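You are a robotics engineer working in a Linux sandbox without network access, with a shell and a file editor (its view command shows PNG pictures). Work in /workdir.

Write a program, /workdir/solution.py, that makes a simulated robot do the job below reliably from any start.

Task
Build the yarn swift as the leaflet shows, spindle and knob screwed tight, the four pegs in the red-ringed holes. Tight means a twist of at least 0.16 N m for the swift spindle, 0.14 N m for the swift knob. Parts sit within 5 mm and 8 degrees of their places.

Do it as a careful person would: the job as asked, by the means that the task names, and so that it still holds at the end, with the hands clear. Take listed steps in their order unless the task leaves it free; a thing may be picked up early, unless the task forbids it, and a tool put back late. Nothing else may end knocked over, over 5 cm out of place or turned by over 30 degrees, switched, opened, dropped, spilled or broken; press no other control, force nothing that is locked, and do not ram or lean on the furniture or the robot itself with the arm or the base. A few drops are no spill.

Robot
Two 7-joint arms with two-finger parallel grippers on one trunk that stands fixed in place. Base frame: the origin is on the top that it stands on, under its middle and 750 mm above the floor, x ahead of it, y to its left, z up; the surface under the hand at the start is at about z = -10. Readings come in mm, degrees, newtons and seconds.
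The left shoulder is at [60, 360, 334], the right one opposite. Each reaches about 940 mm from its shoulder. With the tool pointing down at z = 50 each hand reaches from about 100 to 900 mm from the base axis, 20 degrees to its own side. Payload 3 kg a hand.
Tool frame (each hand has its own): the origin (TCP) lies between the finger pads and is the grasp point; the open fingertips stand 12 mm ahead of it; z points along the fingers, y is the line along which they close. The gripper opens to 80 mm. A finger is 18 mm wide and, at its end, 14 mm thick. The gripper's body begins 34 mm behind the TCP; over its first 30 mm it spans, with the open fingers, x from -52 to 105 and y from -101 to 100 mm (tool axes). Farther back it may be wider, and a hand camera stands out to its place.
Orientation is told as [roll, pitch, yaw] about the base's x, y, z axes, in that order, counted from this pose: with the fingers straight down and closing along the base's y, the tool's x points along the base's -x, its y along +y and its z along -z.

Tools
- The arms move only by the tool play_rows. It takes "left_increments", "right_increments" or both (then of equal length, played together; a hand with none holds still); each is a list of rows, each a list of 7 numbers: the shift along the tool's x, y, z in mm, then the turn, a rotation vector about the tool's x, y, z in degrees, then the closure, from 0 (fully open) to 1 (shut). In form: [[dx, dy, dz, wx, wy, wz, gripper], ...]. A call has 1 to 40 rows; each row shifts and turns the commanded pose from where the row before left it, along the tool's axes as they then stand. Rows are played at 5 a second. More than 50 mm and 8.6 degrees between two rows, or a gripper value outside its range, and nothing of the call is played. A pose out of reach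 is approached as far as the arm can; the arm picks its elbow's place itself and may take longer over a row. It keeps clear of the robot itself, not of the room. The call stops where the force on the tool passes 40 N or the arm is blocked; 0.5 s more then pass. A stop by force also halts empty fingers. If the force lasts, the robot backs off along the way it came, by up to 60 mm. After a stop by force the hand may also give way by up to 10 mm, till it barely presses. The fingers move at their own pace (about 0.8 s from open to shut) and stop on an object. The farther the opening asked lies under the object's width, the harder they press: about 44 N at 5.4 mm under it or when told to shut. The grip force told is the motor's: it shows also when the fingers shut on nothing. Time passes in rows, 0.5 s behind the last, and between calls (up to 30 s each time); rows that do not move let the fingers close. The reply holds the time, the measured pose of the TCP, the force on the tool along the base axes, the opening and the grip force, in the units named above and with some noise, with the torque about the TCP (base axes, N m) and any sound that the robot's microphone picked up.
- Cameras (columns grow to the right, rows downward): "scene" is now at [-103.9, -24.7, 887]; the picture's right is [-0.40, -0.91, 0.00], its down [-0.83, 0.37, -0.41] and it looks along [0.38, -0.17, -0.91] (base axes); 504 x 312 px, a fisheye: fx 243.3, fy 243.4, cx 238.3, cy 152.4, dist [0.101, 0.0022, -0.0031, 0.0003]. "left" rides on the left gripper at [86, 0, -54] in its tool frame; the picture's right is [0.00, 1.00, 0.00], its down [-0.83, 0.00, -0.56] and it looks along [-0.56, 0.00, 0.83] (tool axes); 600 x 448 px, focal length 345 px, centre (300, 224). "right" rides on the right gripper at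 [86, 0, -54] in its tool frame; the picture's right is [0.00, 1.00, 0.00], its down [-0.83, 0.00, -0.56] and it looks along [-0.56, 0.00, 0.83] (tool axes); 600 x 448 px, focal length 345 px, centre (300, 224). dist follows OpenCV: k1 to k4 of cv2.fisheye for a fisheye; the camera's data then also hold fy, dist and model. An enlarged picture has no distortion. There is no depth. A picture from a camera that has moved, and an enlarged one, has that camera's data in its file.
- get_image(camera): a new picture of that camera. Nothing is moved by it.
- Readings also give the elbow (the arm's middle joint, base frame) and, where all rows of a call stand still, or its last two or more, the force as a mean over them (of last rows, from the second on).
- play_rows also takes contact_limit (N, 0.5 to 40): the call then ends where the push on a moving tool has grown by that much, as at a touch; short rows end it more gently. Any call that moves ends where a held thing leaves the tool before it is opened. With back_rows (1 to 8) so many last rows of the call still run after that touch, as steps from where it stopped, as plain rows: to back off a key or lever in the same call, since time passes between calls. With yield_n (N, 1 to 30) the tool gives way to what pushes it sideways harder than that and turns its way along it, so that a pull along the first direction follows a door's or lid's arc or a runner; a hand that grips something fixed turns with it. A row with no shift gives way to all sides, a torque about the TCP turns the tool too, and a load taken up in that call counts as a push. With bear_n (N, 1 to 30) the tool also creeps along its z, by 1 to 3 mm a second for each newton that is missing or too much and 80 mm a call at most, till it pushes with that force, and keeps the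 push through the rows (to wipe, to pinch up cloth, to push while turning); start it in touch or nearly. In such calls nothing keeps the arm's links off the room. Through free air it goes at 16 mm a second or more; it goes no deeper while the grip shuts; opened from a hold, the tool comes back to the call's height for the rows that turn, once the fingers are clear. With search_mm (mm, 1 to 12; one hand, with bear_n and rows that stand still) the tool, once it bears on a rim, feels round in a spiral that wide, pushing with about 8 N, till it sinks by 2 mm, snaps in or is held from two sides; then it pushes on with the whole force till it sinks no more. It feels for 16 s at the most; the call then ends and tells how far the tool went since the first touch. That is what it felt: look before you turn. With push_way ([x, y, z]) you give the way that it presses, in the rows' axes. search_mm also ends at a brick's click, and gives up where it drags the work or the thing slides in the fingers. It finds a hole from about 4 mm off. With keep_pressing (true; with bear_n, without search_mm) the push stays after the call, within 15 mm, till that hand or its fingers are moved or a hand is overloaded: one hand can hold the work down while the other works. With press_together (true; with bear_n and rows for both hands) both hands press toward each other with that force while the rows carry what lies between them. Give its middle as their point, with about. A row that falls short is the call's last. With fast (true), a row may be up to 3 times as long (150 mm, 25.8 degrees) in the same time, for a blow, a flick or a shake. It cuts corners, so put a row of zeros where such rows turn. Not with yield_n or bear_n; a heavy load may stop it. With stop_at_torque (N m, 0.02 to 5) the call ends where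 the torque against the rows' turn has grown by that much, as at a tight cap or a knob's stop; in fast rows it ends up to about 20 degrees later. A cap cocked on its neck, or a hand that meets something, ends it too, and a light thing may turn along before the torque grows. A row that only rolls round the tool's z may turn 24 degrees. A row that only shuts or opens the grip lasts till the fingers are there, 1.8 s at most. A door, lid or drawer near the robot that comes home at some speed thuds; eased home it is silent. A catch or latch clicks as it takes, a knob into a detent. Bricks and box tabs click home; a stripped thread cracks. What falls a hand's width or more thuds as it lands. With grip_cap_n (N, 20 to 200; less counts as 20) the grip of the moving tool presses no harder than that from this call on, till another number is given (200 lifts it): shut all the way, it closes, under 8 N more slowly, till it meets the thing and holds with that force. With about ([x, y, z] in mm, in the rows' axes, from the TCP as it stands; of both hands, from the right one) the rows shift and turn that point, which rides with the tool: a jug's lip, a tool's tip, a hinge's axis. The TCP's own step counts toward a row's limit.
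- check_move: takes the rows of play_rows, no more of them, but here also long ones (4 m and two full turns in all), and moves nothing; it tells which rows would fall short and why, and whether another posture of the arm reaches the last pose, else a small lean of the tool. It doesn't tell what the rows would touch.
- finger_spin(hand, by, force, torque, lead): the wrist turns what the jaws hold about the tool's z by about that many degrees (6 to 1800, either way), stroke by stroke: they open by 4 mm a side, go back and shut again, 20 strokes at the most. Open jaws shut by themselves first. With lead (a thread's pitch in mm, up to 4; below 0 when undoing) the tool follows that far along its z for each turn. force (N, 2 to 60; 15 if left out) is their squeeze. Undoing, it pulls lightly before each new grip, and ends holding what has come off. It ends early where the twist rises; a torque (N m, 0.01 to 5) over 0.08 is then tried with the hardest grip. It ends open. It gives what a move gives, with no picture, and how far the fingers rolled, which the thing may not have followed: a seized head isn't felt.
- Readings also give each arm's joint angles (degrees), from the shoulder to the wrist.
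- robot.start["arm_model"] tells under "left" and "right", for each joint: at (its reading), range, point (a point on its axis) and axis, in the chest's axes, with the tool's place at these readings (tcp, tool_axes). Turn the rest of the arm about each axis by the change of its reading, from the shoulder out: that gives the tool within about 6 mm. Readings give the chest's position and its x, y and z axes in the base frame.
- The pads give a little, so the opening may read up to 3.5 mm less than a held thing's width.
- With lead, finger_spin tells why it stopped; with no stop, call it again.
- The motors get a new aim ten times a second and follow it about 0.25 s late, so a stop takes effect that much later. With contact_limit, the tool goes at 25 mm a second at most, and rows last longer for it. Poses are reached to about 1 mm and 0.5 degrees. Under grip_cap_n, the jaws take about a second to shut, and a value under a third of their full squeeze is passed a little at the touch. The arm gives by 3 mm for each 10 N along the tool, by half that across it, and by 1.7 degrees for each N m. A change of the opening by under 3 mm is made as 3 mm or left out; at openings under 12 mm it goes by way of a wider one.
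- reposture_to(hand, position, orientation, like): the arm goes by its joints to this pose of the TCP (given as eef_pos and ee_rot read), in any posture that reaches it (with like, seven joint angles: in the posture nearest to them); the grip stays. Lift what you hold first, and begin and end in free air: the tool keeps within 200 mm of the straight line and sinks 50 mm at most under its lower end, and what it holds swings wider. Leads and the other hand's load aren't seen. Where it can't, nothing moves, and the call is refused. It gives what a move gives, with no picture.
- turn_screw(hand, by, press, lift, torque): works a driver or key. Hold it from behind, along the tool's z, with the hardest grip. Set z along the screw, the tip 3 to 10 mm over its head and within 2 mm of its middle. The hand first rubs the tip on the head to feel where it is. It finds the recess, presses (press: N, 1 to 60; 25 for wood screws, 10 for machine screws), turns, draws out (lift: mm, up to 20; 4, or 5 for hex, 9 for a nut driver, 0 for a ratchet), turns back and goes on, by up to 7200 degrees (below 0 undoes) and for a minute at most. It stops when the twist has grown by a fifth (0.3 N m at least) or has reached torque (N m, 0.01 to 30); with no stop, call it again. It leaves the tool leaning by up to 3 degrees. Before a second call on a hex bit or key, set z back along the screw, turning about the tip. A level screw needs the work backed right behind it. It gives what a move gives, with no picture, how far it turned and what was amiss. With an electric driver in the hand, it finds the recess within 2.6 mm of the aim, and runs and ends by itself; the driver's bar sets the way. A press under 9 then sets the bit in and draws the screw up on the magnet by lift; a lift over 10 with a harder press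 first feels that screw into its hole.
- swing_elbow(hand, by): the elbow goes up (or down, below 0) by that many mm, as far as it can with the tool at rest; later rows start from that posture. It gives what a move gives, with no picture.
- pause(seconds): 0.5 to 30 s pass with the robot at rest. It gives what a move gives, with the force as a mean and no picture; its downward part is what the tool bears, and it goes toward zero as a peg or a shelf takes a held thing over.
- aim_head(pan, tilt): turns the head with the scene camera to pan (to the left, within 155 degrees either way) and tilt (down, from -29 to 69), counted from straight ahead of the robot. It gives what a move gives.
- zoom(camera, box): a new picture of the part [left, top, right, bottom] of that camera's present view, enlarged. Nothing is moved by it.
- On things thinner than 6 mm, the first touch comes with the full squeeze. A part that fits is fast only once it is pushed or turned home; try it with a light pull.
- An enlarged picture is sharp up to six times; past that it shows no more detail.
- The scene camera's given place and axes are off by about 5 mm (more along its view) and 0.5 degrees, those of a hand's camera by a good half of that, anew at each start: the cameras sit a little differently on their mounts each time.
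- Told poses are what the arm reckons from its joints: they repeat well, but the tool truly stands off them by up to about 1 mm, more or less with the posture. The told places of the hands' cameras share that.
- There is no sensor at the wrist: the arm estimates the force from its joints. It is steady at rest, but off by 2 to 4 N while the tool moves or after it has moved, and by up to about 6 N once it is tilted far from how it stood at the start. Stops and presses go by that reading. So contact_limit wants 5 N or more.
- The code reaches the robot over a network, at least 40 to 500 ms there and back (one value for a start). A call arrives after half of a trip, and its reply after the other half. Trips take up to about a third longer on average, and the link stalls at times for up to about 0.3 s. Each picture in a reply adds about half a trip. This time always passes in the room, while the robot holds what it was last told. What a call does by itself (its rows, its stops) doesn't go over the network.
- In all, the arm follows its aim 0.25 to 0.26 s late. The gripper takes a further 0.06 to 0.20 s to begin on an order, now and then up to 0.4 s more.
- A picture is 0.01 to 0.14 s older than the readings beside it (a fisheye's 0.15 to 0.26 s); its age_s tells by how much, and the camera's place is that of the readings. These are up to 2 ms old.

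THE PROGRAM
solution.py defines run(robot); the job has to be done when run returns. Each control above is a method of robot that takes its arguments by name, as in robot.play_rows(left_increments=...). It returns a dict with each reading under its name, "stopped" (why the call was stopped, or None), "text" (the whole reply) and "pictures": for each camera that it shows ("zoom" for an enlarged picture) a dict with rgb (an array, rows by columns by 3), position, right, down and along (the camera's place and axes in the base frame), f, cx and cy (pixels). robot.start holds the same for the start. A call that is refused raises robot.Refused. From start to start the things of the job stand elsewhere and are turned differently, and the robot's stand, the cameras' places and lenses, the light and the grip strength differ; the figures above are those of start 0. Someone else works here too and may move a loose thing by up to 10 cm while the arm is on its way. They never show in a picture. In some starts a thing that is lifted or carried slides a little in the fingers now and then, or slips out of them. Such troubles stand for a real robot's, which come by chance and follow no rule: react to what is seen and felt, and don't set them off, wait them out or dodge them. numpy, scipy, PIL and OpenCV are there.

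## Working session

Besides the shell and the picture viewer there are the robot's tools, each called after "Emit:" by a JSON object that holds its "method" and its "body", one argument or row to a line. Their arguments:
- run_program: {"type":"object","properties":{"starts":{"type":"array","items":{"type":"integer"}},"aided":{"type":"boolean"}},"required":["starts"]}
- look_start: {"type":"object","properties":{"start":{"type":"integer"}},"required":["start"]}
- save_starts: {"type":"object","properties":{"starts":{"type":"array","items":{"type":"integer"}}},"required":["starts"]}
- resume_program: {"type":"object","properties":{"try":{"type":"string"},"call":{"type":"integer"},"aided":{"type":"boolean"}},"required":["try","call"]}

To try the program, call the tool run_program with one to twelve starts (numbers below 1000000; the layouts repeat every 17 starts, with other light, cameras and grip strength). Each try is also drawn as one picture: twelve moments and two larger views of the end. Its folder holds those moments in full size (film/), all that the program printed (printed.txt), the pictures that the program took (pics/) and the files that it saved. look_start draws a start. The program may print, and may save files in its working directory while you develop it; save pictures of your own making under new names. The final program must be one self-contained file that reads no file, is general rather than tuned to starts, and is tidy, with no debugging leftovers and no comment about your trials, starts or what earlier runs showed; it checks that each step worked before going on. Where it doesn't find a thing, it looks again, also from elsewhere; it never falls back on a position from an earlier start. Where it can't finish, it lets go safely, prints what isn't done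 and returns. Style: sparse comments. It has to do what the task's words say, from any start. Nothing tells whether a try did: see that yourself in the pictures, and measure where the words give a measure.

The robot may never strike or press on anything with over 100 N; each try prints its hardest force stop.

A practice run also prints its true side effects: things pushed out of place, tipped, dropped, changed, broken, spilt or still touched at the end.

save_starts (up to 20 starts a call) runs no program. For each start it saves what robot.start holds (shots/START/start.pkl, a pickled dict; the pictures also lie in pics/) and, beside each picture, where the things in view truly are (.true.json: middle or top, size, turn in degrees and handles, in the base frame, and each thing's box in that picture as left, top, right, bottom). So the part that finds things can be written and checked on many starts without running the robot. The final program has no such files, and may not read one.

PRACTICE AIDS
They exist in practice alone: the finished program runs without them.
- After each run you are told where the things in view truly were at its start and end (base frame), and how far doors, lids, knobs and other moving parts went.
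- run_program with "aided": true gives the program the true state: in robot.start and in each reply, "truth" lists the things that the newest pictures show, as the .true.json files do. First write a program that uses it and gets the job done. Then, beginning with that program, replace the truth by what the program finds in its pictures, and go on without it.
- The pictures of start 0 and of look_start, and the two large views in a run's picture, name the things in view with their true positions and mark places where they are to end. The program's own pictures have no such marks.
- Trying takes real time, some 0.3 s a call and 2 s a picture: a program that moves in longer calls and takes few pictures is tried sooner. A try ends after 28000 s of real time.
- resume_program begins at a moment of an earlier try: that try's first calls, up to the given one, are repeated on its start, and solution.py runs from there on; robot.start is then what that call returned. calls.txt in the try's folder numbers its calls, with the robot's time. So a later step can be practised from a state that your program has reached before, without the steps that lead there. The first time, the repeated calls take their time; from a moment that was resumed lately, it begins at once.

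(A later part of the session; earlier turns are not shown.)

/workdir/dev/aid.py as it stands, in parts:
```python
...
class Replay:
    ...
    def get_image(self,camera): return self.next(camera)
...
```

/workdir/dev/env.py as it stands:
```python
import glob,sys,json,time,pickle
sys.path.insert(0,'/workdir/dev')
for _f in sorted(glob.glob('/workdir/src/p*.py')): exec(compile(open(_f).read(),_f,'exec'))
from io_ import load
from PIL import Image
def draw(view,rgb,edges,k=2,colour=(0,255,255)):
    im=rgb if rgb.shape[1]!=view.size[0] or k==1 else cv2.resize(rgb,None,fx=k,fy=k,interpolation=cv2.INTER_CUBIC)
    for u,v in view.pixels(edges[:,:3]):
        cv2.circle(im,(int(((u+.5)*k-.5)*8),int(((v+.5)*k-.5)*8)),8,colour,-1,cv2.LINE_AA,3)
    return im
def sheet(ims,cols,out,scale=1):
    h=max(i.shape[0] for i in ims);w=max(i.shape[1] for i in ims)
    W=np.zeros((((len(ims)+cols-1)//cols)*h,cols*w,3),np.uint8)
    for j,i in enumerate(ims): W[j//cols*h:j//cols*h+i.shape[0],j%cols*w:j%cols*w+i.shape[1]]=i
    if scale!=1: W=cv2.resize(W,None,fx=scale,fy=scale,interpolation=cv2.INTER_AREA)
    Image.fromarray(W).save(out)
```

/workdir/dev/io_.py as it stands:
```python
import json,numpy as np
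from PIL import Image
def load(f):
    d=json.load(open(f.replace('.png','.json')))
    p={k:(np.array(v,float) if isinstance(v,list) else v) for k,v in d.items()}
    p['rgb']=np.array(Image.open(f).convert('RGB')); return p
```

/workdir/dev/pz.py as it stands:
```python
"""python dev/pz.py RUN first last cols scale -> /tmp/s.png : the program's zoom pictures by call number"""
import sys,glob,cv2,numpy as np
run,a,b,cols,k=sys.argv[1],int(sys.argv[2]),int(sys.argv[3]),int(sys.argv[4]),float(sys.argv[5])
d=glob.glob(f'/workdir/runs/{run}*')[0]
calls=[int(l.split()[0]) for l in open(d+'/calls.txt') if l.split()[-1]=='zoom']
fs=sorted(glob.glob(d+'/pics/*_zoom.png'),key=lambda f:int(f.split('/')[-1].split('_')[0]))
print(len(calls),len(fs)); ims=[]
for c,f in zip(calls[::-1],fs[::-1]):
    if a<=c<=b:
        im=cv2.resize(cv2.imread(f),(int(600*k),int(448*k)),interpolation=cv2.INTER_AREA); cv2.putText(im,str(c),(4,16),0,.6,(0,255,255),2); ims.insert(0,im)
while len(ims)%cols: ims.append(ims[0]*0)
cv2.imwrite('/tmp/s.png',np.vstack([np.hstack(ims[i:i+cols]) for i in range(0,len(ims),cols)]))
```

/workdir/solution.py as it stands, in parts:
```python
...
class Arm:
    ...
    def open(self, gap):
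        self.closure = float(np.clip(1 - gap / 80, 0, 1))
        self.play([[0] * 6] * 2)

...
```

Emit:
{"method": "run_program", "body": {
  "starts": [227,228,229,230,231,232]
}}

```text
start 227: the program ran to its end; ended at 1067 s after 671 calls; force stops 0; side effects: none; picture: runs/052_start227/film.png
truly, at the start (base frame, mm): limestone swift foot middle [259.0, -221.0, 28.0], turned 83.0 degrees; brass washer middle [385.0, -436.0, 20.0], turned -90.0 degrees; dark swift arm middle [359.0, -64.0, 5.0], turned 8.0 degrees; pale swift arm middle [251.0, 56.0, 5.0], turned -167.0 degrees; skein peg middle [277.0, -528.0, 56.0], turned -119.0 degrees; skein peg middle [253.0, -572.0, 56.0], turned -119.0 degrees; skein peg middle [229.0, -615.0, 56.0], turned -119.0 degrees; swift spindle middle [453.0, -250.0, 12.0], turned 175.0 degrees; swift knob middle [448.0, -554.0, 12.0], turned -109.0 degrees; washer block middle [385.0, -436.0, 10.0], turned -90.0 degrees; peg block middle [241.0, -593.0, 4.0], turned -119.0 degrees; leaflet middle [721.0, -360.0, 133.0], turned -81.0 degrees
truly, at the end (base frame, mm): limestone swift foot middle [259.0, -221.0, 28.0], turned 83.0 degrees; brass washer middle [259.0, -220.0, 136.0], turned -60.0 degrees; dark swift arm middle [259.0, -220.0, 149.0], turned -180.0 degrees; pale swift arm middle [259.0, -220.0, 149.0], turned 90.0 degrees; skein peg middle [260.0, -357.0, 202.0], turned -87.0 degrees; skein peg middle [121.0, -220.0, 202.0], turned -2.0 degrees; skein peg middle [259.0, -82.0, 201.0], turned 33.0 degrees; skein peg middle [396.0, -220.0, 202.0], turned -93.0 degrees; swift spindle middle [259.0, -221.0, 111.0], turned 153.0 degrees; swift knob middle [259.0, -221.0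, 180.0], turned 80.0 degrees
The spindle is tight: it withstands 0.29 N m.
The knob is tight: it withstands 0.58 N m.
Trying again: the peg is gone.
The swift is built.

start 228: the program ran to its end; ended at 1452 s after 778 calls; force stops 0; side effects: swift foot is still touched; picture: runs/052_start228/film.png
truly, at the start (base frame, mm): limestone swift foot middle [171.0, 53.0, 30.0], turned 6.0 degrees; brass washer middle [440.0, 65.0, 21.0], turned -124.0 degrees; dark swift arm middle [420.0, 254.0, 5.0], turned -4.0 degrees; pale swift arm middle [405.0, 406.0, 5.0], turned 22.0 degrees; skein peg middle [214.0, -151.0, 60.0], turned -96.0 degrees; skein peg middle [208.0, -204.0, 60.0], turned -96.0 degrees; skein peg middle [202.0, -256.0, 60.0], turned -96.0 degrees; skein peg middle [196.0, -308.0, 60.0], turned -96.0 degrees; swift spindle middle [440.0, -122.0, 12.0], turned -88.0 degrees; swift knob middle [442.0, -262.0, 12.0], turned -101.0 degrees; leaflet middle [626.0, -53.0, 120.0], turned -81.0 degrees; washer block middle [440.0, 65.0, 10.0], turned -124.0 degrees; peg block middle [205.0, -230.0, 4.0], turned -96.0 degrees
truly, at the end (base frame, mm): limestone swift foot middle [104.0, 95.0, 55.0], turned 11.0 degrees; brass washer middle [131.0, 116.0, 164.0], turned -90.0 degrees; dark swift arm middle [136.0, 120.0, 176.0], turned 143.0 degrees; pale swift arm middle [136.0, 120.0, 176.0], turned -124.0 degrees; skein peg middle [34.0, 219.0, 244.0], turned -54.0 degrees; skein peg middle [494.0, 250.0, 3.0], turned 82.0 degrees; skein peg middle [334.0, -99.0, 3.0], turned -156.0 degrees; skein peg middle [453.0, 332.0, 3.0], turned -100.0 degrees; swift spindle middle [126.0, 112.0, 139.0], turned 141.0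 degrees; swift knob middle [143.0, 126.0, 207.0], turned 165.0 degrees
The spindle is tight: it withstands 0.21 N m.
The knob is tight: it withstands 0.25 N m.
Trying again: the swift is not where it was.
Trying again: the swift is not where it was.
Trying again: the peg has moved.
Trying again: the swift is not where it was.
Trying again: the swift is not where it was.
Trying again: the peg has moved.
Trying again: the swift is not where it was.
Trying again: the swift is not where it was.
Trying again: the peg has moved.
Trying again: the swift is not where it was.
Trying again: the swift is not where it was.
Trying again: the peg has moved.
Trying again: the swift is not where it was.
Trying again: the swift is not where it was.
Trying again: the peg has moved.
Stopped: the swift is not where it was. Not fitted: peg, peg, peg.

start 229: the program ran to its end; ended at 955 s after 590 calls; force stops 0; side effects: none; picture: runs/052_start229/film.png
truly, at the start (base frame, mm): limestone swift foot middle [325.0, 18.0, 35.0], turned -12.0 degrees; brass washer middle [365.0, -145.0, 26.0], turned -87.0 degrees; dark swift arm middle [374.0, 189.0, 10.0], turned -7.0 degrees; pale swift arm middle [494.0, 312.0, 10.0], turned 10.0 degrees; skein peg middle [267.0, -263.0, 63.0], turned -101.0 degrees; skein peg middle [257.0, -313.0, 63.0], turned -101.0 degrees; skein peg middle [248.0, -363.0, 63.0], turned -101.0 degrees; swift spindle middle [424.0, -255.0, 18.0], turned -167.0 degrees; swift knob middle [86.0, -188.0, 18.0], turned 7.0 degrees; leaflet middle [624.0, -361.0, 136.0], turned -90.0 degrees; peg block middle [253.0, -338.0, 10.0], turned -101.0 degrees
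truly, at the end (base frame, mm): limestone swift foot middle [325.0, 18.0, 35.0], turned -12.0 degrees; brass washer middle [325.0, 18.0, 144.0], turned -123.0 degrees; dark swift arm middle [324.0, 18.0, 158.0], turned -111.0 degrees; pale swift arm middle [324.0, 18.0, 158.0], turned 159.0 degrees; skein peg middle [374.0, 149.0, 212.0], turned 174.0 degrees; skein peg middle [193.0, 67.0, 212.0], turned -90.0 degrees; skein peg middle [275.0, -112.0, 212.0], turned -123.0 degrees; skein peg middle [455.0, -31.0, 212.0], turned -2.0 degrees; swift knob middle [325.0, 18.0, 189.0], turned 96.0 degrees
The spindle is tight: it withstands 0.21 N m.
The knob is tight: it withstands 0.24 N m.
Trying again: the swift is not where it was.
The swift is built.

start 230: the program ran to its end; ended at 1138 s after 660 calls; force stops 0; side effects: none; picture: runs/052_start230/film.png
truly, at the start (base frame, mm): limestone swift foot middle [504.0, 81.0, 25.0], turned 179.0 degrees; brass washer middle [394.0, -140.0, 16.0], turned -83.0 degrees; dark swift arm middle [530.0, 217.0, 1.0], turned -1.0 degrees; pale swift arm middle [444.0, 389.0, 1.0], turned 20.0 degrees; skein peg middle [172.0, -148.0, 52.0], turned -91.0 degrees; skein peg middle [170.0, -197.0, 52.0], turned -91.0 degrees; skein peg middle [169.0, -246.0, 52.0], turned -91.0 degrees; skein peg middle [168.0, -295.0, 52.0], turned -91.0 degrees; swift spindle middle [245.0, -28.0, 8.0], turned 0.0 degrees; swift knob middle [231.0, 125.0, 8.0], turned 145.0 degrees; leaflet middle [629.0, -290.0, 132.0], turned -87.0 degrees; washer block middle [394.0, -140.0, 6.0], turned -83.0 degrees
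truly, at the end (base frame, mm): limestone swift foot middle [504.0, 81.0, 25.0], turned 179.0 degrees; dark swift arm middle [504.0, 81.0, 144.0], turned -31.0 degrees; pale swift arm middle [504.0, 81.0, 144.0], turned -120.0 degrees; skein peg middle [387.0, 150.0, 197.0], turned 1.0 degrees; skein peg middle [436.0, -36.0, 197.0], turned -33.0 degrees; skein peg middle [622.0, 11.0, 196.0], turned -3.0 degrees; skein peg middle [573.0, 198.0, 197.0], turned -118.0 degrees; swift spindle middle [504.0, 81.0, 107.0], turned 174.0 degrees; swift knob middle [504.0, 81.0, 175.0], turned -123.0 degrees
Trying again: the spindle has moved.
The spindle is tight: it withstands 0.37 N m.
The knob is tight: it withstands 0.31 N m.
The swift is built.

start 231: the program ran to its end; ended at 1136 s after 635 calls; force stops 0; side effects: none; picture: runs/052_start231/film.png
truly, at the start (base frame, mm): limestone swift foot middle [225.0, 212.0, 27.0], turned -93.0 degrees; brass washer middle [485.0, -2.0, 18.0], turned -95.0 degrees; dark swift arm middle [416.0, 453.0, 3.0], turned -8.0 degrees; pale swift arm middle [446.0, 313.0, 3.0], turned -6.0 degrees; skein peg middle [169.0, -24.0, 55.0], turned -95.0 degrees; skein peg middle [165.0, -74.0, 55.0], turned -95.0 degrees; skein peg middle [161.0, -125.0, 55.0], turned -95.0 degrees; skein peg middle [156.0, -175.0, 55.0], turned -95.0 degrees; swift spindle middle [441.0, 158.0, 10.0], turned 68.0 degrees; swift knob middle [337.0, -8.0, 10.0], turned -145.0 degrees; washer block middle [485.0, -2.0, 8.0], turned -95.0 degrees; leaflet middle [635.0, -274.0, 116.0], turned -108.0 degrees
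truly, at the end (base frame, mm): limestone swift foot middle [225.0, 212.0, 27.0], turned -93.0 degrees; dark swift arm middle [224.0, 212.0, 150.0], turned -91.0 degrees; pale swift arm middle [224.0, 212.0, 150.0], turned 179.0 degrees; skein peg middle [83.0, 215.0, 203.0], turned -127.0 degrees; skein peg middle [226.0, 352.0, 204.0], turned -155.0 degrees; skein peg middle [222.0, 72.0, 204.0], turned -95.0 degrees; skein peg middle [365.0, 210.0, 204.0], turned -123.0 degrees; swift spindle middle [225.0, 212.0, 112.0], turned -29.0 degrees; swift knob middle [225.0, 212.0, 181.0], turned -111.0 degrees
The spindle is tight: it withstands 0.26 N m.
The knob is tight: it withstands 0.28 N m.
Trying again: the right hand did not get through.
Trying again: the right hand did not get through.
Trying again: the peg has moved.
The swift is built.

start 232: the program ran to its end; ended at 1179 s after 651 calls; force stops 0; side effects: none; picture: runs/052_start232/film.png
truly, at the start (base frame, mm): limestone swift foot middle [168.0, 168.0, 33.0], turned 80.0 degrees; brass washer middle [340.0, 24.0, 24.0], turned -97.0 degrees; dark swift arm middle [334.0, 345.0, 9.0], turned 0.0 degrees; pale swift arm middle [320.0, 481.0, 9.0], turned 177.0 degrees; skein peg middle [203.0, 0.0, 61.0], turned -84.0 degrees; skein peg middle [208.0, -50.0, 61.0], turned -84.0 degrees; skein peg middle [213.0, -101.0, 61.0], turned -84.0 degrees; skein peg middle [218.0, -151.0, 61.0], turned -84.0 degrees; swift spindle middle [428.0, 103.0, 16.0], turned -100.0 degrees; swift knob middle [108.0, -147.0, 16.0], turned -132.0 degrees; leaflet middle [655.0, -86.0, 141.0], turned -91.0 degrees; washer block middle [340.0, 24.0, 14.0], turned -97.0 degrees
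truly, at the end (base frame, mm): limestone swift foot middle [168.0, 168.0, 33.0], turned 80.0 degrees; dark swift arm middle [167.0, 169.0, 155.0], turned -105.0 degrees; pale swift arm middle [167.0, 168.0, 155.0], turned 165.0 degrees; skein peg middle [204.0, 302.0, 209.0], turned -71.0 degrees; skein peg middle [33.0, 206.0, 208.0], turned -162.0 degrees; skein peg middle [303.0, 132.0, 208.0], turned -162.0 degrees; skein peg middle [132.0, 35.0, 208.0], turned 171.0 degrees; swift spindle middle [168.0, 168.0, 117.0], turned 176.0 degrees; swift knob middle [168.0, 168.0, 186.0], turned -38.0 degrees
The spindle is tight: it withstands 0.28 N m.
Trying again: the dark arm is not seen in the hand.
Trying again: the dark arm is not seen in the hand.
The knob is tight: it withstands 0.24 N m.
The swift is built.
```

View /workdir/runs/052_start228/film.png

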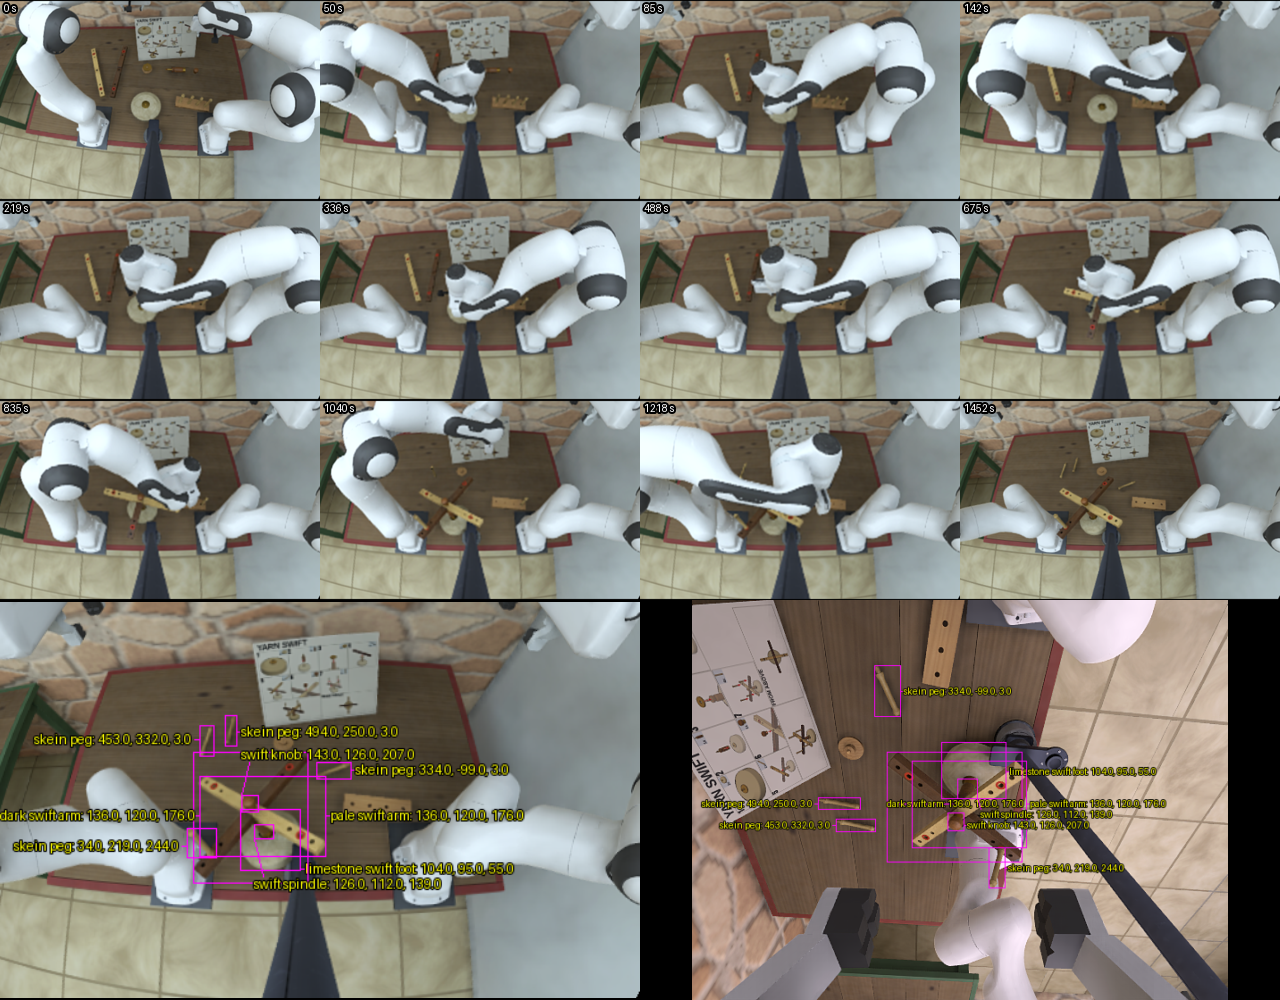

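```bash
cd /workdir && awk '{printf "%s:%s:%s ",$1,int($2),substr($4,1,1); if(NF>4) printf "[%s]",$0} NR%20==0{print ""}' runs/052_start228/calls.txt | sed -n '19,32p'; cat dev/trial.py; cat dev/aid.py
```

```text
361:622:z 362:629:p 363:629:z 364:631:p 365:632:p 366:633:p 367:635:p 368:636:p 369:637:p 370:639:p 371:641:p 372:644:p 373:644:z 374:644:z 375:647:r 376:648:r 377:649:p 378:650:z 379:650:z 380:654:p 
381:654:z 382:654:z 383:661:p 384:662:p 385:663:p 386:664:p 387:667:p 388:674:p 389:676:p 390:677:p 391:681:p 392:681:z 393:683:p 394:684:p 395:685:p 396:686:p 397:688:p 398:692:p 399:694:p 400:697:p 
401:697:z 402:699:p 403:700:p 404:701:p 405:702:p 406:705:p 407:709:p 408:710:p 409:714:p 410:714:z 411:716:p 412:717:p 413:718:p 414:719:p 415:721:p 416:725:p 417:726:p 418:730:p 419:730:z 420:731:p 
421:732:p 422:734:p 423:735:p 424:737:p 425:741:p 426:742:p 427:745:p 428:746:z 429:747:p 430:748:p 431:749:p 432:751:p 433:753:p 434:756:p 435:758:p 436:761:p 437:762:z 438:763:p 439:764:p 440:765:p 
441:767:p 442:769:p 443:774:p 444:776:p 445:779:p 446:781:p 447:783:p 448:784:p 449:785:p 450:786:p 451:787:p 452:789:p 453:790:p 454:791:p 455:792:p 456:793:p 457:795:p 458:797:p 459:798:p 460:799:p 
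461:800:p 462:801:p 463:802:p 464:805:p 465:805:p 466:806:p 467:807:p 468:808:p 469:810:p 470:811:p 471:813:p 472:818:p 473:820:r 474:822:r 475:823:p 476:825:r 477:827:r 478:828:p 479:829:z 480:834:p 
481:835:z 482:836:p 483:837:p 484:838:p 485:841:p 486:842:p 487:843:p 488:846:p 489:847:p 490:850:p 491:850:z 492:852:r 493:854:r 494:855:p 495:855:z 496:856:z 497:859:p 498:860:z 499:860:z 500:862:p 
501:863:p 502:864:p 503:869:p 504:872:p 505:874:p 506:876:p 507:876:z 508:878:p 509:880:p 510:884:p 511:886:r 512:888:r 513:889:p 514:889:z 515:895:p 516:895:z 517:896:p 518:897:p 519:898:p 520:901:p 
521:903:p 522:904:p 523:906:p 524:907:p 525:910:p 526:910:z 527:913:r 528:914:p 529:914:z 530:915:z 531:916:p 532:916:z 533:920:p 534:920:z 535:924:r 536:924:p 537:925:z 538:925:z 539:927:p 540:927:z 
541:932:p 542:942:r 543:944:r 544:945:p 545:951:p 546:958:p 547:959:p 548:961:p 549:964:p 550:967:p 551:968:r 552:969:p 553:969:z 554:970:z 555:974:z 556:977:p 557:979:r 558:982:r 559:983:p 560:983:z 
561:989:p 562:990:z 563:991:p 564:992:p 565:993:p 566:996:p 567:997:p 568:998:p 569:1000:p 570:1002:p 571:1005:p 572:1005:z 573:1007:r 574:1008:p 575:1008:z 576:1009:z 577:1010:p 578:1011:z 579:1014:p 580:1014:z 
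581:1019:r 582:1020:p 583:1021:z 584:1021:z 585:1023:p 586:1023:z 587:1028:p 588:1039:r 589:1040:p 590:1047:p 591:1053:p 592:1054:p 593:1056:p 594:1059:p 595:1061:p 596:1065:r 597:1066:p 598:1066:z 599:1067:z 600:1071:z 
601:1074:p 602:1077:r 603:1078:p 604:1078:z 605:1084:p 606:1084:z 607:1086:p 608:1087:p 609:1088:p 610:1091:p 611:1092:p 612:1093:p 613:1096:p 614:1097:p 615:1100:p 616:1100:z 617:1102:r 618:1104:r 619:1105:p 620:1106:z 
621:1106:z 622:1108:p 623:1108:z 624:1111:p 625:1111:z 626:1112:r 627:1113:p 628:1114:z 629:1114:z 630:1116:p 631:1116:z 632:1119:p 633:1134:r 634:1137:r 635:1138:p 636:1144:p 637:1151:p 638:1152:p 639:1154:p 640:1157:p 
"""Practice wrapper: logs what the job does, saves small copies of the fitted pictures."""
exec(open('/workdir/dev/env.py').read()); exec(open('/workdir/dev/aid.py').read())
import os,traceback,builtins
np.set_printoptions(precision=1,suppress=True,linewidth=200)
LOG=[]; J=[None]; STOP=dict(setbacks=99,built=99)
class Halt(Exception): pass
def log(*a):
    with open('log.txt','a') as f: print('%4d'%J[0].spy.calls,*a,file=f)
def wrap(cls,name,before=None,after=None):
    f=getattr(cls,name)
    def g(self,*a,**k):
        m=before(self,*a,**k) if before else None
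        r=f(self,*a,**k)
        if after: after(self,m,r,*a,**k)
        return r
    setattr(cls,name,g)
def d6(T): return np.r_[T[:3,3],rotvec(T)]
_init=Setback.__init__
def _sb(self,*a): Exception.__init__(self,*a); log('SETBACK',*a); keep(J[0]); STOP['setbacks']-=1
Setback.__init__=_sb
wrap(Job,'orient',None,lambda s,m,r:log('orient',round(s.table,1),round(s.scale,3),s.built[0].spot,[np.r_[(a.mount_error@a.mount-a.mount)[:3,3],rotvec(a.mount_error)*10] for a in s.arms]))
wrap(Job,'calibrate',None,lambda s,m,r,a,f:log(' cal',a.name,r and '%s %.3f %.2f'%(r.spot,r.scale,r.score)))
wrap(Job,'track',lambda s,a,t:(t.middle,t.score),lambda s,m,r,a,t:log(' track',a.name[0],t.form,bool(r),'%.2f>%.2f'%(m[1],t.score),t.middle,t.middle-m[0]))
wrap(Job,'inspect',lambda s,a,*v:a.hold,lambda s,m,r,a,*v:log(' inspect'+'2'*len(v),a.load.kind,'%.2f'%a.load.score,d6(a.hold@inv(m))))
wrap(Job,'watch',lambda s,a,k:(s.seat(k),s.cross),lambda s,m,r,a,k:log(' watch',k,'%.2f'%FIT[0],(s.seat(k)-m[0])[:2,3],'%.1f'%(s.cross-m[1]),'dz %.1f'%(r[1]-m[0])[2,3]))
wrap(Job,'measure',None,lambda s,m,r,v,seat,t,*h:log(' measure',t.kind,'%.2f %.1f'%(t.score,r),'true',true_proud(s,t,seat)))
wrap(Arm,'lower',None,lambda s,m,r,*a:log(' short %.1f'%r))
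def true_proud(s,t,seat):
    key={'washer':'brass','peg':'skein'}.get(t.kind,t.kind.split()[0]); T=[u for u in getattr(s.spy,'truth',[]) if key in u['name']]
    if not T: return None
    u=min(T,key=lambda u:norm(u['centre']-seat[:3,3]))
    return '%.1f'%(u['centre'][2]-seat[2,3]-s.scale*(22 if t.is_bar else t.shape.h[-1])/2),u['tilt']
wrap(Job,'take',lambda s,t,o:log('take',t.kind,o.arm.name,'cost %.0f'%o.cost,'tilt %.0f'%lean(o.pose@o.grip.pose@DOWN),'grip %d skew %d'%([np.allclose(o.grip.pose,g.pose) for g in grips(t)].index(True),o.grip.skew),o.path[0],o.posture.round()))
wrap(Job,'insert',lambda s,t,o,*a:log('insert',t.kind,o.arm.name,'cost %.0f'%o.cost,o.path[0],o.posture.round()))
wrap(Job,'close_on',None,lambda s,m,r,a,t,g:log(' gap %.1f of %.1f'%(a.gap,g.width),a.reading('gripper_force'),a.reading('wrist_force')))
wrap(Job,'hand_over',lambda s,a:log('hand_over',a.name))
wrap(Job,'set_down',lambda s,a,*x:log('set_down',a.name))
wrap(Job,'choose_cross',None,lambda s,m,r:log('cross',s.cross,r))
wrap(Job,'twist',lambda s,a,t:s.spy.calls,lambda s,m,r,a,t:log(' twist %.2f'%r,(s.spy.calls-m)//6))
def _added(s,m,r,k):
    log('ADDED',k,'t=%.0f'%s.readings['time'])
    if len(s.built)>STOP['built']: raise Halt
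wrap(Job,'add',None,_added)
def _rec(s):
    if STOP['setbacks']<0: raise Halt
wrap(Job,'recover',_rec)
FIT=[0]; GAP={}; _fit=fit
def fit(view,things,spread,reach,pivot,solids=(),starts=(np.eye(4),)):
    move,score=_fit(view,things,spread,reach,pivot,solids,starts); FIT[0]=score
    if view.size[0]<1000 and score>=getattr(view,'best',0):
        view.best=score; im=rgb_of(view).copy()
        for t in things: im=draw(view,im,view.expected_edges(t,list(solids),move),1,(0,200,255))
        Image.fromarray(im).save('v/%04d.jpg'%J[0].spy.calls,quality=80)
    return move,score
def keep(job): pickle.dump(snapshot(job),open('s/%04d.pkl'%job.spy.calls,'wb'))
RESUME=[]
_jinit=Job.__init__
def _ji(self,robot):
    if RESUME:
        pics={n:robot.get_image(camera=n)['pictures'][n] for n in SIDES}
        robot.start=dict(robot.pause(seconds=.5),pictures=pics)
    _jinit(self,robot); J[0]=self; os.makedirs('v',exist_ok=True); os.makedirs('s',exist_ok=True); self.spy=spy=spy_on(self)
    if RESUME: restore(self,state_at(*RESUME)); spy.calls=RESUME[1]+3
    def call(name,**k):
        keep(self)
        try: r=spy(name,**k)
        except robot.Refused as e: log('  refused',name,str(e)[:150]); raise
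        if r.get('stopped'): log('  stopped',name,r['stopped'][11:].replace(' hand','').replace('the ','')[:36])
        for a in self.arms:
            if a.load and a.closure==1 and abs(a.gap-GAP.get(a.name,0))>1.2: log('  GAP',a.name,a.load.kind,GAP.get(a.name),a.gap,name,a.tool[:3,3])
            GAP[a.name]=a.gap
        for line in r['text'].split('\n'):
            if 'sound' in line or 'heard' in line: log('  ',line[:150])
        return r
    self.call=call
Job.__init__=_ji
_run=run
def run(robot):
    try: _run(robot)
    except Halt: pass
    except Exception: log(traceback.format_exc()); raise
    try: verdict(robot)
    except Exception as e: builtins.print('no verdict',repr(e)[:50])
    L=open('log.txt').read().split('\n')
def verdict(robot):
    T=robot.get_image(camera='scene').get('truth'); j=J[0]
    if not T or len(j.built)<10: return
    foot=[t for t in T if 'foot' in t['name']][0]; z0=foot['foot_top_z'][0]; out=[]
    for key,h in (('spindle',118.5),('brass',143.3),('dark',156.3),('pale',156.3),('knob',187.3),('skein',209.3)):
        for t in T:
            if key in t['name']: out.append('%s %.0f/%.0f/%d'%(key[:2],norm(np.subtract(t['centre'],foot['centre'])[:2])-(key=='skein')*140*j.scale,t['centre'][2]-z0-h*j.scale,t['tilt']))
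    log('VERDICT',*out)
wrap(Job,'turn_cross',lambda s,t:s.cross,lambda s,m,r,t:log('turn_cross',r,'%.0f>%.0f'%(m,s.cross)))
def true_things(truth):
    """Poses from the practice truth."""
    out=[]; s=None
    for t in truth:
        if 'arm' in t['name'] and t['tilt']<3: s=t['size'][0]/380
    if s is None:
        s=[t['size'][0]/170 for t in truth if 'foot' in t['name']][0]
    for t in truth:
        n=t['name']; c=np.array(t['centre'],float)
        kind={'limestone swift foot':'foot','brass washer':'washer','dark swift arm':'dark arm','pale swift arm':'pale arm','skein peg':'peg','swift spindle':'spindle','swift knob':'knob','leaflet':'leaflet'}.get(n)
        if kind is None: continue
        sh=SHAPES[kind]
        if kind=='leaflet':
            k=t['size'][0]/426
            out.append(Thing(kind,kind,shift(c[0],c[1],t['foot_top_z'][0])@spin(Z,t['yaw'])@shift(0,-t['size'][1]/2,0),k)); continue
        L=22 if 'arm' in kind else sh.h[-1]
        if t['tilt']>60 and 'arm' not in kind: T=shift(c)@spin(Z,t['yaw']+180)@spin(Y,90)@shift(0,0,-L*s/2)
        else: T=shift(c)@spin(Z,t['yaw'])@shift(0,0,-L*s/2)
        out.append(Thing(kind,{'washer':'washer on block','peg':'peg in block'}.get(kind,kind) if t['tilt']<20 and c[2]<100 else kind,T,s))
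    return out,s
def layout(i):
    T={}
    for j in [i%17]+[k for k in (17,28,34,45,51,62) if k%17==i%17]:
        for f in sorted(glob.glob(f'/workdir/shots/{j}/pics/*.true.json')):
            for t in json.load(open(f))['things']:
                if not any(u['name']==t['name'] and norm(np.subtract(u['centre'],t['centre']))<10 for u in T.values()): T[len(T)]=t
    if i%17==10: T[99]=dict(name='leaflet',centre=[635,-274,116],size=[398,182,251],yaw=-108,tilt=0,foot_top_z=[-9,242])
    return list(T.values())

def spy_on(c):
    """Saves every enlarged picture with the readings beside it."""
    import os; os.makedirs('d',exist_ok=True)
    call=c.call
    def spy(name,**k):
        r=call(name,**k); spy.calls+=1
        if 'truth' in r: spy.truth=r['truth']
        if name in('zoom','get_image'):
            p=dict(r['pictures']['zoom' if name=='zoom' else k['camera']]); p['rgb']=cv2.imencode('.png',p['rgb'])[1]
            pickle.dump(dict(pic=p,name=name,args=k,tag=spy.tag,readings={a:b for a,b in c.readings.items() if a not in('pictures','truth')},truth=r.get('truth')),open(f'd/{spy.calls:04d}.pkl','wb'))
        return r
    spy.calls=0; spy.tag=''; c.call=spy
    return spy
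def shot(f):
    e=pickle.load(open(f,'rb')); e['pic']['rgb']=cv2.imdecode(e['pic']['rgb'],1); return e
class Replay:
    """Stands in for the robot: gives back the saved pictures of a collecting run in their order."""
    class Refused(Exception): pass
    def __init__(self,run):
        self.shots=[shot(f) for f in sorted(glob.glob(f'/workdir/runs/{run}/d/*.pkl'))]; self.i=0
        self.start=dict(pickle.load(open('/workdir/shots/0/start.pkl','rb')))
        self.truth=[e['truth'] for e in self.shots if e['name']=='get_image'][0]
    def cell(self):
        c=Cell(self); c.readings=self.shots[0]['readings']; c.park=lambda:None; return c
    def aim_head(self,**k): return {}
    def next(self,key):
        self.i+=1; return {'pictures':{key:self.shots[self.i-1]['pic']}}
    def get_image(self,camera): return self.next(camera)
    def zoom(self,**k): return self.next('zoom')
def rgb_of(v):
    mix=np.array([[.33,.33,.33],[.8,-.8,0],[.3,.3,-.6]]); return np.clip(v.colours@inv(mix).T*115,0,255).astype(np.uint8)

def snapshot(self):
    return dict(things=[dict(vars(t)) for t in self.things],built=[self.things.index(t) for t in self.built],
        plain={k:v for k,v in vars(self).items() if k not in('robot','readings','things','built','arms','spy','call','leave_stand','mirages','threaded')},threaded=self.things.index(self.threaded) if self.threaded else None,
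        readings={a:b for a,b in self.readings.items() if a not in('pictures','truth')},
        arms=[dict(mount=a.mount,mount_error=a.mount_error,hold=a.hold,closure=a.closure,trail=a.trail,grip=a.grip and tuple(a.grip),load=self.things.index(a.load) if a.load else None) for a in self.arms])
def restore(job,S):
    job.things=[]
    for d in S['things']:
        t=Thing.__new__(Thing); t.misses=0; vars(t).update(d); job.things.append(t)
    job.built=[job.things[i] for i in S['built']]; vars(job).update(S['plain']); job.threaded=None if S.get('threaded') is None else job.things[S['threaded']]
    for a,d in zip(job.arms,S['arms']):
        vars(a).update(d); a.grip=d['grip'] and Grip(*d['grip']); a.load=None if d['load'] is None else job.things[d['load']]
def state_at(run,call):
    """The job's state as the given call returned and just before the next one."""
    return pickle.load(open(glob.glob(f'/workdir/runs/{run}*/s/{call:04d}.pkl')[0],'rb'))
class Dead:
    class Refused(Exception): pass
    start=None
def offline(run,call):
    Dead.start=dict(pickle.load(open('/workdir/shots/0/start.pkl','rb')))
    job=Job(Dead()); S=state_at(run,call); restore(job,S); job.readings=S['readings']; return job
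def overview_of(f):
    import os
    fs=[g for g in sorted(glob.glob(os.path.dirname(f)+'/*.pkl')) if g>=f][:8]
    R=Replay.__new__(Replay); R.shots=[shot(g) for g in fs]; R.i=0; R.start=dict(pickle.load(open('/workdir/shots/0/start.pkl','rb')))
    c=R.cell(); return c,c.overview()
```

```bash
cd /workdir && python dev/pz.py 052_start228 478 541 5 .5
```

```text
179 179
```

View /tmp/s.png

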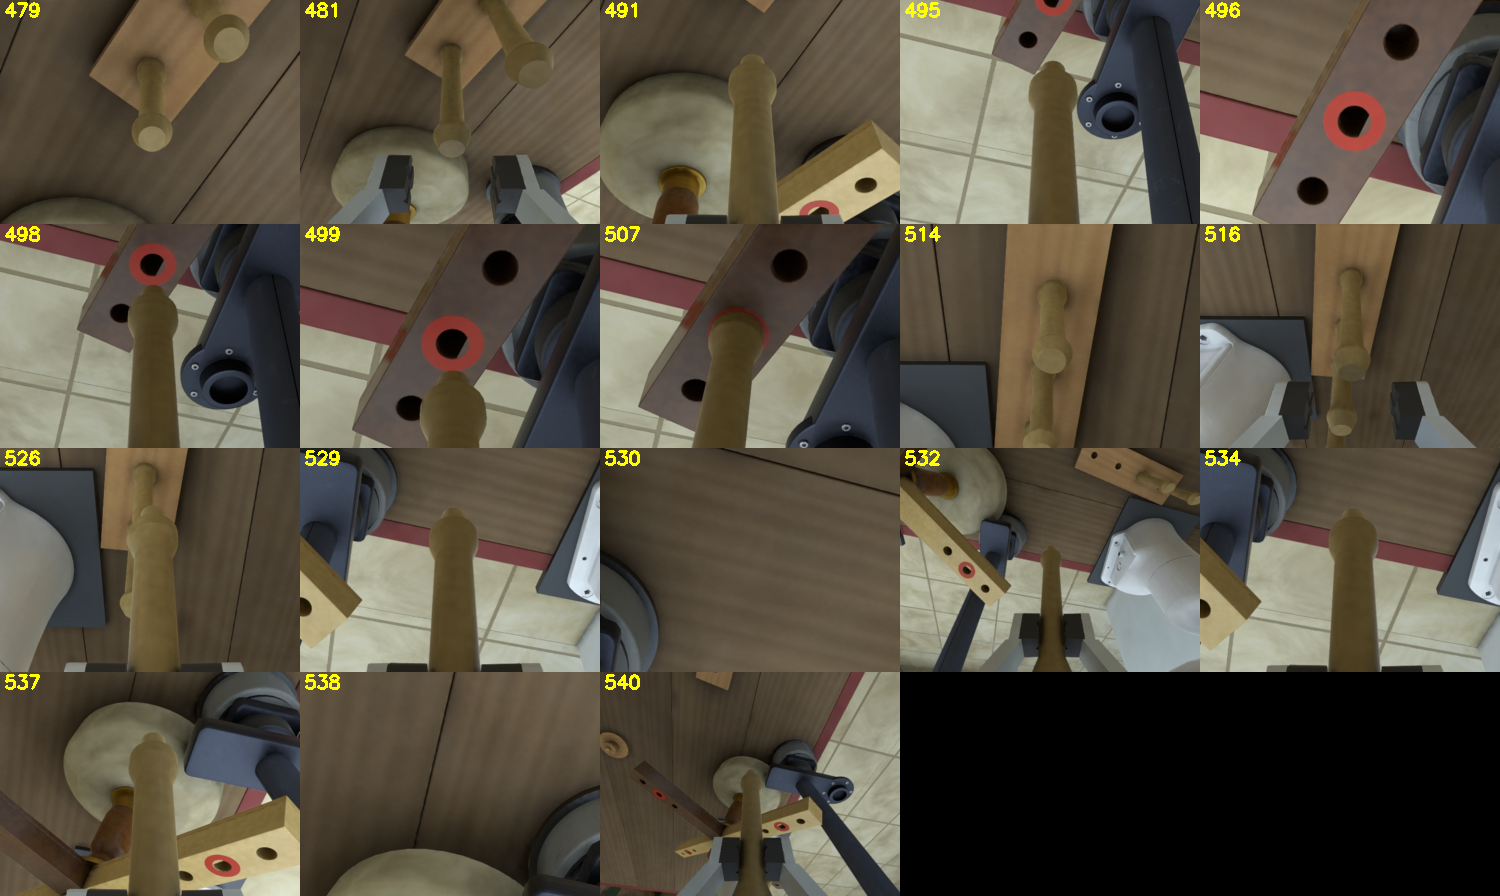

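```bash
cd /workdir && cat > dev/probe.py <<'E'
open('/workdir/dev/env.py').close()
def run(robot):
    r=robot.get_image(camera='scene')
    for t in r.get('truth',[]):
        if 'foot' in t['name'] or 'arm' in t['name']: print(t['name'],t['centre'],t['yaw'],t['tilt'])
    r=robot.pause(seconds=.5)
    for k in ('left_eef_pos','left_joint angles','right_eef_pos','right_joint angles'): print(k,r[k])
E
cp dev/probe.py solution.py; ls runs/052_start228/pics | sed 's/[0-9]*_//' | sort | uniq -c
```

```text
      1 left.json
      1 left.png
      1 right.json
      1 right.png
      3 scene.json
      3 scene.png
    179 zoom.json
    179 zoom.png
```

Emit:
{"method": "resume_program", "body": {
  "try": "052_start228",
  "call": 513,
  "aided": true
}}

```text
start 228: the program ran to its end; ended at 891 s after 2 calls; force stops 0; side effects: swift foot is still touched; picture: runs/053_start228/film.png
truly, at the start (base frame, mm): limestone swift foot middle [171.0, 53.0, 30.0], turned 6.0 degrees; brass washer middle [440.0, 65.0, 21.0], turned -124.0 degrees; dark swift arm middle [420.0, 254.0, 5.0], turned -4.0 degrees; pale swift arm middle [405.0, 406.0, 5.0], turned 22.0 degrees; skein peg middle [214.0, -151.0, 60.0], turned -96.0 degrees; skein peg middle [208.0, -204.0, 60.0], turned -96.0 degrees; skein peg middle [202.0, -256.0, 60.0], turned -96.0 degrees; skein peg middle [196.0, -308.0, 60.0], turned -96.0 degrees; swift spindle middle [440.0, -122.0, 12.0], turned -88.0 degrees; swift knob middle [442.0, -262.0, 12.0], turned -101.0 degrees; leaflet middle [626.0, -53.0, 120.0], turned -81.0 degrees; washer block middle [440.0, 65.0, 10.0], turned -124.0 degrees; peg block middle [205.0, -230.0, 4.0], turned -96.0 degrees
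truly, at the end (base frame, mm): limestone swift foot middle [102.0, 92.0, 55.0], turned 11.0 degrees; dark swift arm middle [135.0, 118.0, 176.0], turned 145.0 degrees; pale swift arm middle [135.0, 118.0, 176.0], turned -122.0 degrees; skein peg middle [29.0, 215.0, 246.0], turned -53.0 degrees; skein peg middle [208.0, -204.0, 60.0], turned -96.0 degrees; skein peg middle [202.0, -256.0, 60.0], turned -96.0 degrees; skein peg middle [196.0, -308.0, 60.0], turned -96.0 degrees; swift spindle middle [124.0, 110.0, 139.0], turned 140.0 degrees; swift knob middle [142.0, 124.0, 208.0], turned 165.0 degrees; peg block middle [205.0, -230.0, 4.0], turned -96.0 degrees; washer block middle [440.0, 65.0, 10.0], turned -124.0 degrees
limestone swift foot [102.0, 92.0, 55.0] 11.0 18
dark swift arm [135.0, 118.0, 176.0] 145.0 18
pale swift arm [135.0, 118.0, 176.0] -122.0 18
left_eef_pos [207.6, -204.2, 262.2]
left_joint angles [74.4, 10.2, 1.0, 116.2, -0.2, 53.7, -14.6]
right_eef_pos [165.8, -234.6, 718.9]
right_joint angles [49.2, -45.1, 0.2, 95.0, 0.1, 129.9, -45.8]
```

Emit:
{"method": "resume_program", "body": {
  "try": "052_start228",
  "call": 510,
  "aided": true
}}

```text
start 228: the program ran to its end; ended at 886 s after 2 calls; force stops 0; side effects: swift foot is still touched; picture: runs/054_start228/film.png
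truly, at the start (base frame, mm): limestone swift foot middle [171.0, 53.0, 30.0], turned 6.0 degrees; brass washer middle [440.0, 65.0, 21.0], turned -124.0 degrees; dark swift arm middle [420.0, 254.0, 5.0], turned -4.0 degrees; pale swift arm middle [405.0, 406.0, 5.0], turned 22.0 degrees; skein peg middle [214.0, -151.0, 60.0], turned -96.0 degrees; skein peg middle [208.0, -204.0, 60.0], turned -96.0 degrees; skein peg middle [202.0, -256.0, 60.0], turned -96.0 degrees; skein peg middle [196.0, -308.0, 60.0], turned -96.0 degrees; swift spindle middle [440.0, -122.0, 12.0], turned -88.0 degrees; swift knob middle [442.0, -262.0, 12.0], turned -101.0 degrees; leaflet middle [626.0, -53.0, 120.0], turned -81.0 degrees; washer block middle [440.0, 65.0, 10.0], turned -124.0 degrees; peg block middle [205.0, -230.0, 4.0], turned -96.0 degrees
truly, at the end (base frame, mm): limestone swift foot middle [102.0, 92.0, 55.0], turned 11.0 degrees; dark swift arm middle [135.0, 118.0, 176.0], turned 145.0 degrees; pale swift arm middle [135.0, 118.0, 176.0], turned -122.0 degrees; skein peg middle [29.0, 215.0, 246.0], turned -53.0 degrees; skein peg middle [208.0, -204.0, 60.0], turned -96.0 degrees; skein peg middle [202.0, -256.0, 60.0], turned -96.0 degrees; skein peg middle [196.0, -308.0, 60.0], turned -96.0 degrees; swift spindle middle [124.0, 110.0, 139.0], turned 140.0 degrees; swift knob middle [142.0, 124.0, 208.0], turned 165.0 degrees
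limestone swift foot [102.0, 92.0, 55.0] 11.0 18
dark swift arm [135.0, 118.0, 176.0] 145.0 18
pale swift arm [135.0, 118.0, 176.0] -122.0 18
left_eef_pos [27.2, 89.1, 358.7]
left_joint angles [63.1, -60.7, 26.6, 158.0, 23.8, 80.8, -91.6]
right_eef_pos [165.8, -234.6, 718.9]
right_joint angles [49.2, -45.1, 0.2, 95.0, 0.1, 129.9, -45.8]
```

Emit:
{"method": "resume_program", "body": {
  "try": "052_start228",
  "call": 511,
  "aided": true
}}

```text
start 228: the program ran to its end; ended at 888 s after 2 calls; force stops 0; side effects: swift foot is still touched; picture: runs/055_start228/film.png
truly, at the start (base frame, mm): limestone swift foot middle [171.0, 53.0, 30.0], turned 6.0 degrees; brass washer middle [440.0, 65.0, 21.0], turned -124.0 degrees; dark swift arm middle [420.0, 254.0, 5.0], turned -4.0 degrees; pale swift arm middle [405.0, 406.0, 5.0], turned 22.0 degrees; skein peg middle [214.0, -151.0, 60.0], turned -96.0 degrees; skein peg middle [208.0, -204.0, 60.0], turned -96.0 degrees; skein peg middle [202.0, -256.0, 60.0], turned -96.0 degrees; skein peg middle [196.0, -308.0, 60.0], turned -96.0 degrees; swift spindle middle [440.0, -122.0, 12.0], turned -88.0 degrees; swift knob middle [442.0, -262.0, 12.0], turned -101.0 degrees; leaflet middle [626.0, -53.0, 120.0], turned -81.0 degrees; washer block middle [440.0, 65.0, 10.0], turned -124.0 degrees; peg block middle [205.0, -230.0, 4.0], turned -96.0 degrees
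truly, at the end (base frame, mm): limestone swift foot middle [102.0, 92.0, 55.0], turned 11.0 degrees; dark swift arm middle [135.0, 118.0, 176.0], turned 145.0 degrees; pale swift arm middle [135.0, 118.0, 176.0], turned -122.0 degrees; skein peg middle [29.0, 215.0, 246.0], turned -53.0 degrees; skein peg middle [208.0, -204.0, 60.0], turned -96.0 degrees; skein peg middle [202.0, -256.0, 60.0], turned -96.0 degrees; skein peg middle [196.0, -308.0, 60.0], turned -96.0 degrees; peg block middle [205.0, -230.0, 4.0], turned -96.0 degrees
limestone swift foot [102.0, 92.0, 55.0] 11.0 18
dark swift arm [135.0, 118.0, 176.0] 145.0 18
pale swift arm [135.0, 118.0, 176.0] -122.0 18
left_eef_pos [86.4, -60.9, 379.6]
left_joint angles [68.7, -25.3, 13.8, 136.9, 12.3, 67.5, -53.6]
right_eef_pos [165.7, -234.4, 718.8]
right_joint angles [49.2, -45.1, 0.2, 95.0, 0.1, 129.9, -45.8]
```

```bash
cd /workdir && cat > solution.py <<'E'
open('/workdir/dev/env.py').close()
def run(robot):
    def tell(r):
        T=robot.get_image(camera='left').get('truth',[])+robot.get_image(camera='scene').get('truth',[])
        f={t['name']:(t['centre'],t['yaw'],t['tilt']) for t in T if 'foot' in t['name'] or 'dark' in t['name']}
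        print(r['time'],r['left_eef_pos'],r['left_ee_rot'],r['left_wrist_force'],r['left_finger_gap'],r['left_joint angles'],*f.values())
    r=robot.pause(seconds=.5); tell(r); c=1-r['left_finger_gap']/80
    for n,d in ((3,-14.3),(4,-14.5)):
        tell(robot.play_rows(left_increments=[[0,0,d,0,0,0,c]]*n+[[0]*6+[c]]))
E
```

```text
(no output)
```

Emit:
{"method": "resume_program", "body": {
  "try": "052_start228",
  "call": 508,
  "aided": true
}}

```text
start 228: the program ran to its end; ended at 887 s after 9 calls; force stops 0; side effects: swift upper is still touched; picture: runs/056_start228/film.png
truly, at the start (base frame, mm): limestone swift foot middle [171.0, 53.0, 30.0], turned 6.0 degrees; brass washer middle [440.0, 65.0, 21.0], turned -124.0 degrees; dark swift arm middle [420.0, 254.0, 5.0], turned -4.0 degrees; pale swift arm middle [405.0, 406.0, 5.0], turned 22.0 degrees; skein peg middle [214.0, -151.0, 60.0], turned -96.0 degrees; skein peg middle [208.0, -204.0, 60.0], turned -96.0 degrees; skein peg middle [202.0, -256.0, 60.0], turned -96.0 degrees; skein peg middle [196.0, -308.0, 60.0], turned -96.0 degrees; swift spindle middle [440.0, -122.0, 12.0], turned -88.0 degrees; swift knob middle [442.0, -262.0, 12.0], turned -101.0 degrees; leaflet middle [626.0, -53.0, 120.0], turned -81.0 degrees; washer block middle [440.0, 65.0, 10.0], turned -124.0 degrees; peg block middle [205.0, -230.0, 4.0], turned -96.0 degrees
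truly, at the end (base frame, mm): limestone swift foot middle [95.0, 98.0, 30.0], turned 11.0 degrees; brass washer middle [95.0, 98.0, 144.0], turned -87.0 degrees; dark swift arm middle [95.0, 98.0, 158.0], turned 172.0 degrees; pale swift arm middle [95.0, 98.0, 158.0], turned -98.0 degrees; skein peg middle [-53.0, 121.0, 218.0], turned -22.0 degrees; skein peg middle [208.0, -204.0, 60.0], turned -96.0 degrees; skein peg middle [202.0, -256.0, 60.0], turned -96.0 degrees; skein peg middle [196.0, -308.0, 60.0], turned -96.0 degrees; swift spindle middle [95.0, 98.0, 118.0], turned 140.0 degrees; swift knob middle [95.0, 98.0, 190.0], turned 166.0 degrees
879.9 [30.2, 90.1, 287.0] [-0.6, -2.2, -164.7] [1.9, -2.1, -24.5] 35.0 [65.1, -57.9, 29.9, 167.2, 29.2, 69.9, -93.6] ([149.0, 66.0, 37.0], 6.0, 4) ([159.0, 64.0, 165.0], 165.0, 10)
882.9 [30.5, 89.0, 335.6] [0.0, -0.5, -164.4] [-1.3, -0.3, 0.1] 35.2 [63.2, -60.4, 27.9, 161.1, 25.2, 77.5, -92.4] ([95.0, 98.0, 30.0], 11.0, 0) ([95.0, 98.0, 158.0], 172.0, 0)
886.0 [30.5, 88.4, 394.6] [-0.1, -0.5, -164.4] [0.3, 0.3, -0.8] 35.2 [62.1, -60.1, 24.1, 152.9, 21.3, 85.4, -91.6] ([95.0, 98.0, 30.0], 11.0, 0) ([95.0, 98.0, 158.0], 172.0, 0)
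```

```bash
cd /workdir && cat > solution.py <<'E'
open('/workdir/dev/env.py').close()
def run(robot):
    for _ in range(5):
        r=robot.pause(seconds=.5)
        T=robot.get_image(camera='left').get('truth',[])+robot.get_image(camera='scene').get('truth',[])
        f={t['name']:(t['centre'],t['yaw'],t['tilt']) for t in T if 'foot' in t['name']}
        print(r['time'],r['left_eef_pos'],r['left_wrist_force'],r['left_finger_gap'],*f.values())
E
ls runs/*/log.txt | wc -l; grep -l "ADDED peg" runs/*/log.txt | wc -l; grep -H "not where\|has moved\|is gone" runs/04[3-9]*/log.txt runs/05*/log.txt | sed 's/runs.//;s/.log.txt//' | cut -c1-100
```

```text
31
20
044_start163: 415 SETBACK the swift is not where it was
044_start163: 683 SETBACK the peg has moved
044_start163: 692 SETBACK the peg has moved
044_start163: 705 SETBACK the peg is gone
044_start163: 726 SETBACK the peg has moved
044_start163: 739 SETBACK the peg is gone
044_start163: 760 SETBACK the peg has moved
044_start166: 523 SETBACK the peg is gone
044_start166: 535 SETBACK the peg is gone
044_start166: 547 SETBACK the peg is gone
044_start166: 559 SETBACK the peg is gone
044_start166: 571 SETBACK the peg is gone
044_start166: 583 SETBACK the peg is gone
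044_start166: 595 SETBACK the peg is gone
044_start167: 642 SETBACK the peg is gone
044_start167:1115 SETBACK the peg is gone
044_start169: 591 SETBACK the peg has moved
044_start169: 691 SETBACK the peg is gone
044_start169: 803 SETBACK the peg is gone
044_start169: 935 SETBACK the peg is gone
044_start169: 978 SETBACK the peg is gone
047_start174: 397 SETBACK the knob is gone
047_start175: 468 SETBACK the swift is not where it was
047_start179: 441 SETBACK the knob is gone
047_start179: 455 SETBACK the knob is gone
047_start179: 678 SETBACK the knob is gone
047_start179: 717 SETBACK the knob is gone
047_start179: 761 SETBACK the knob is gone
047_start179: 853 SETBACK the knob is gone
047_start179: 898 SETBACK the knob is gone
047_start179:1022 SETBACK the knob is gone
047_start183: 589 SETBACK the knob has moved
047_start183: 598 SETBACK the knob has moved
047_start183: 828 SETBACK the knob has moved
047_start183: 837 SETBACK the knob has moved
048_start190: 529 SETBACK the swift is not where it was
050_start195: 522 SETBACK the peg has moved
050_start196: 371 SETBACK the knob has moved
```

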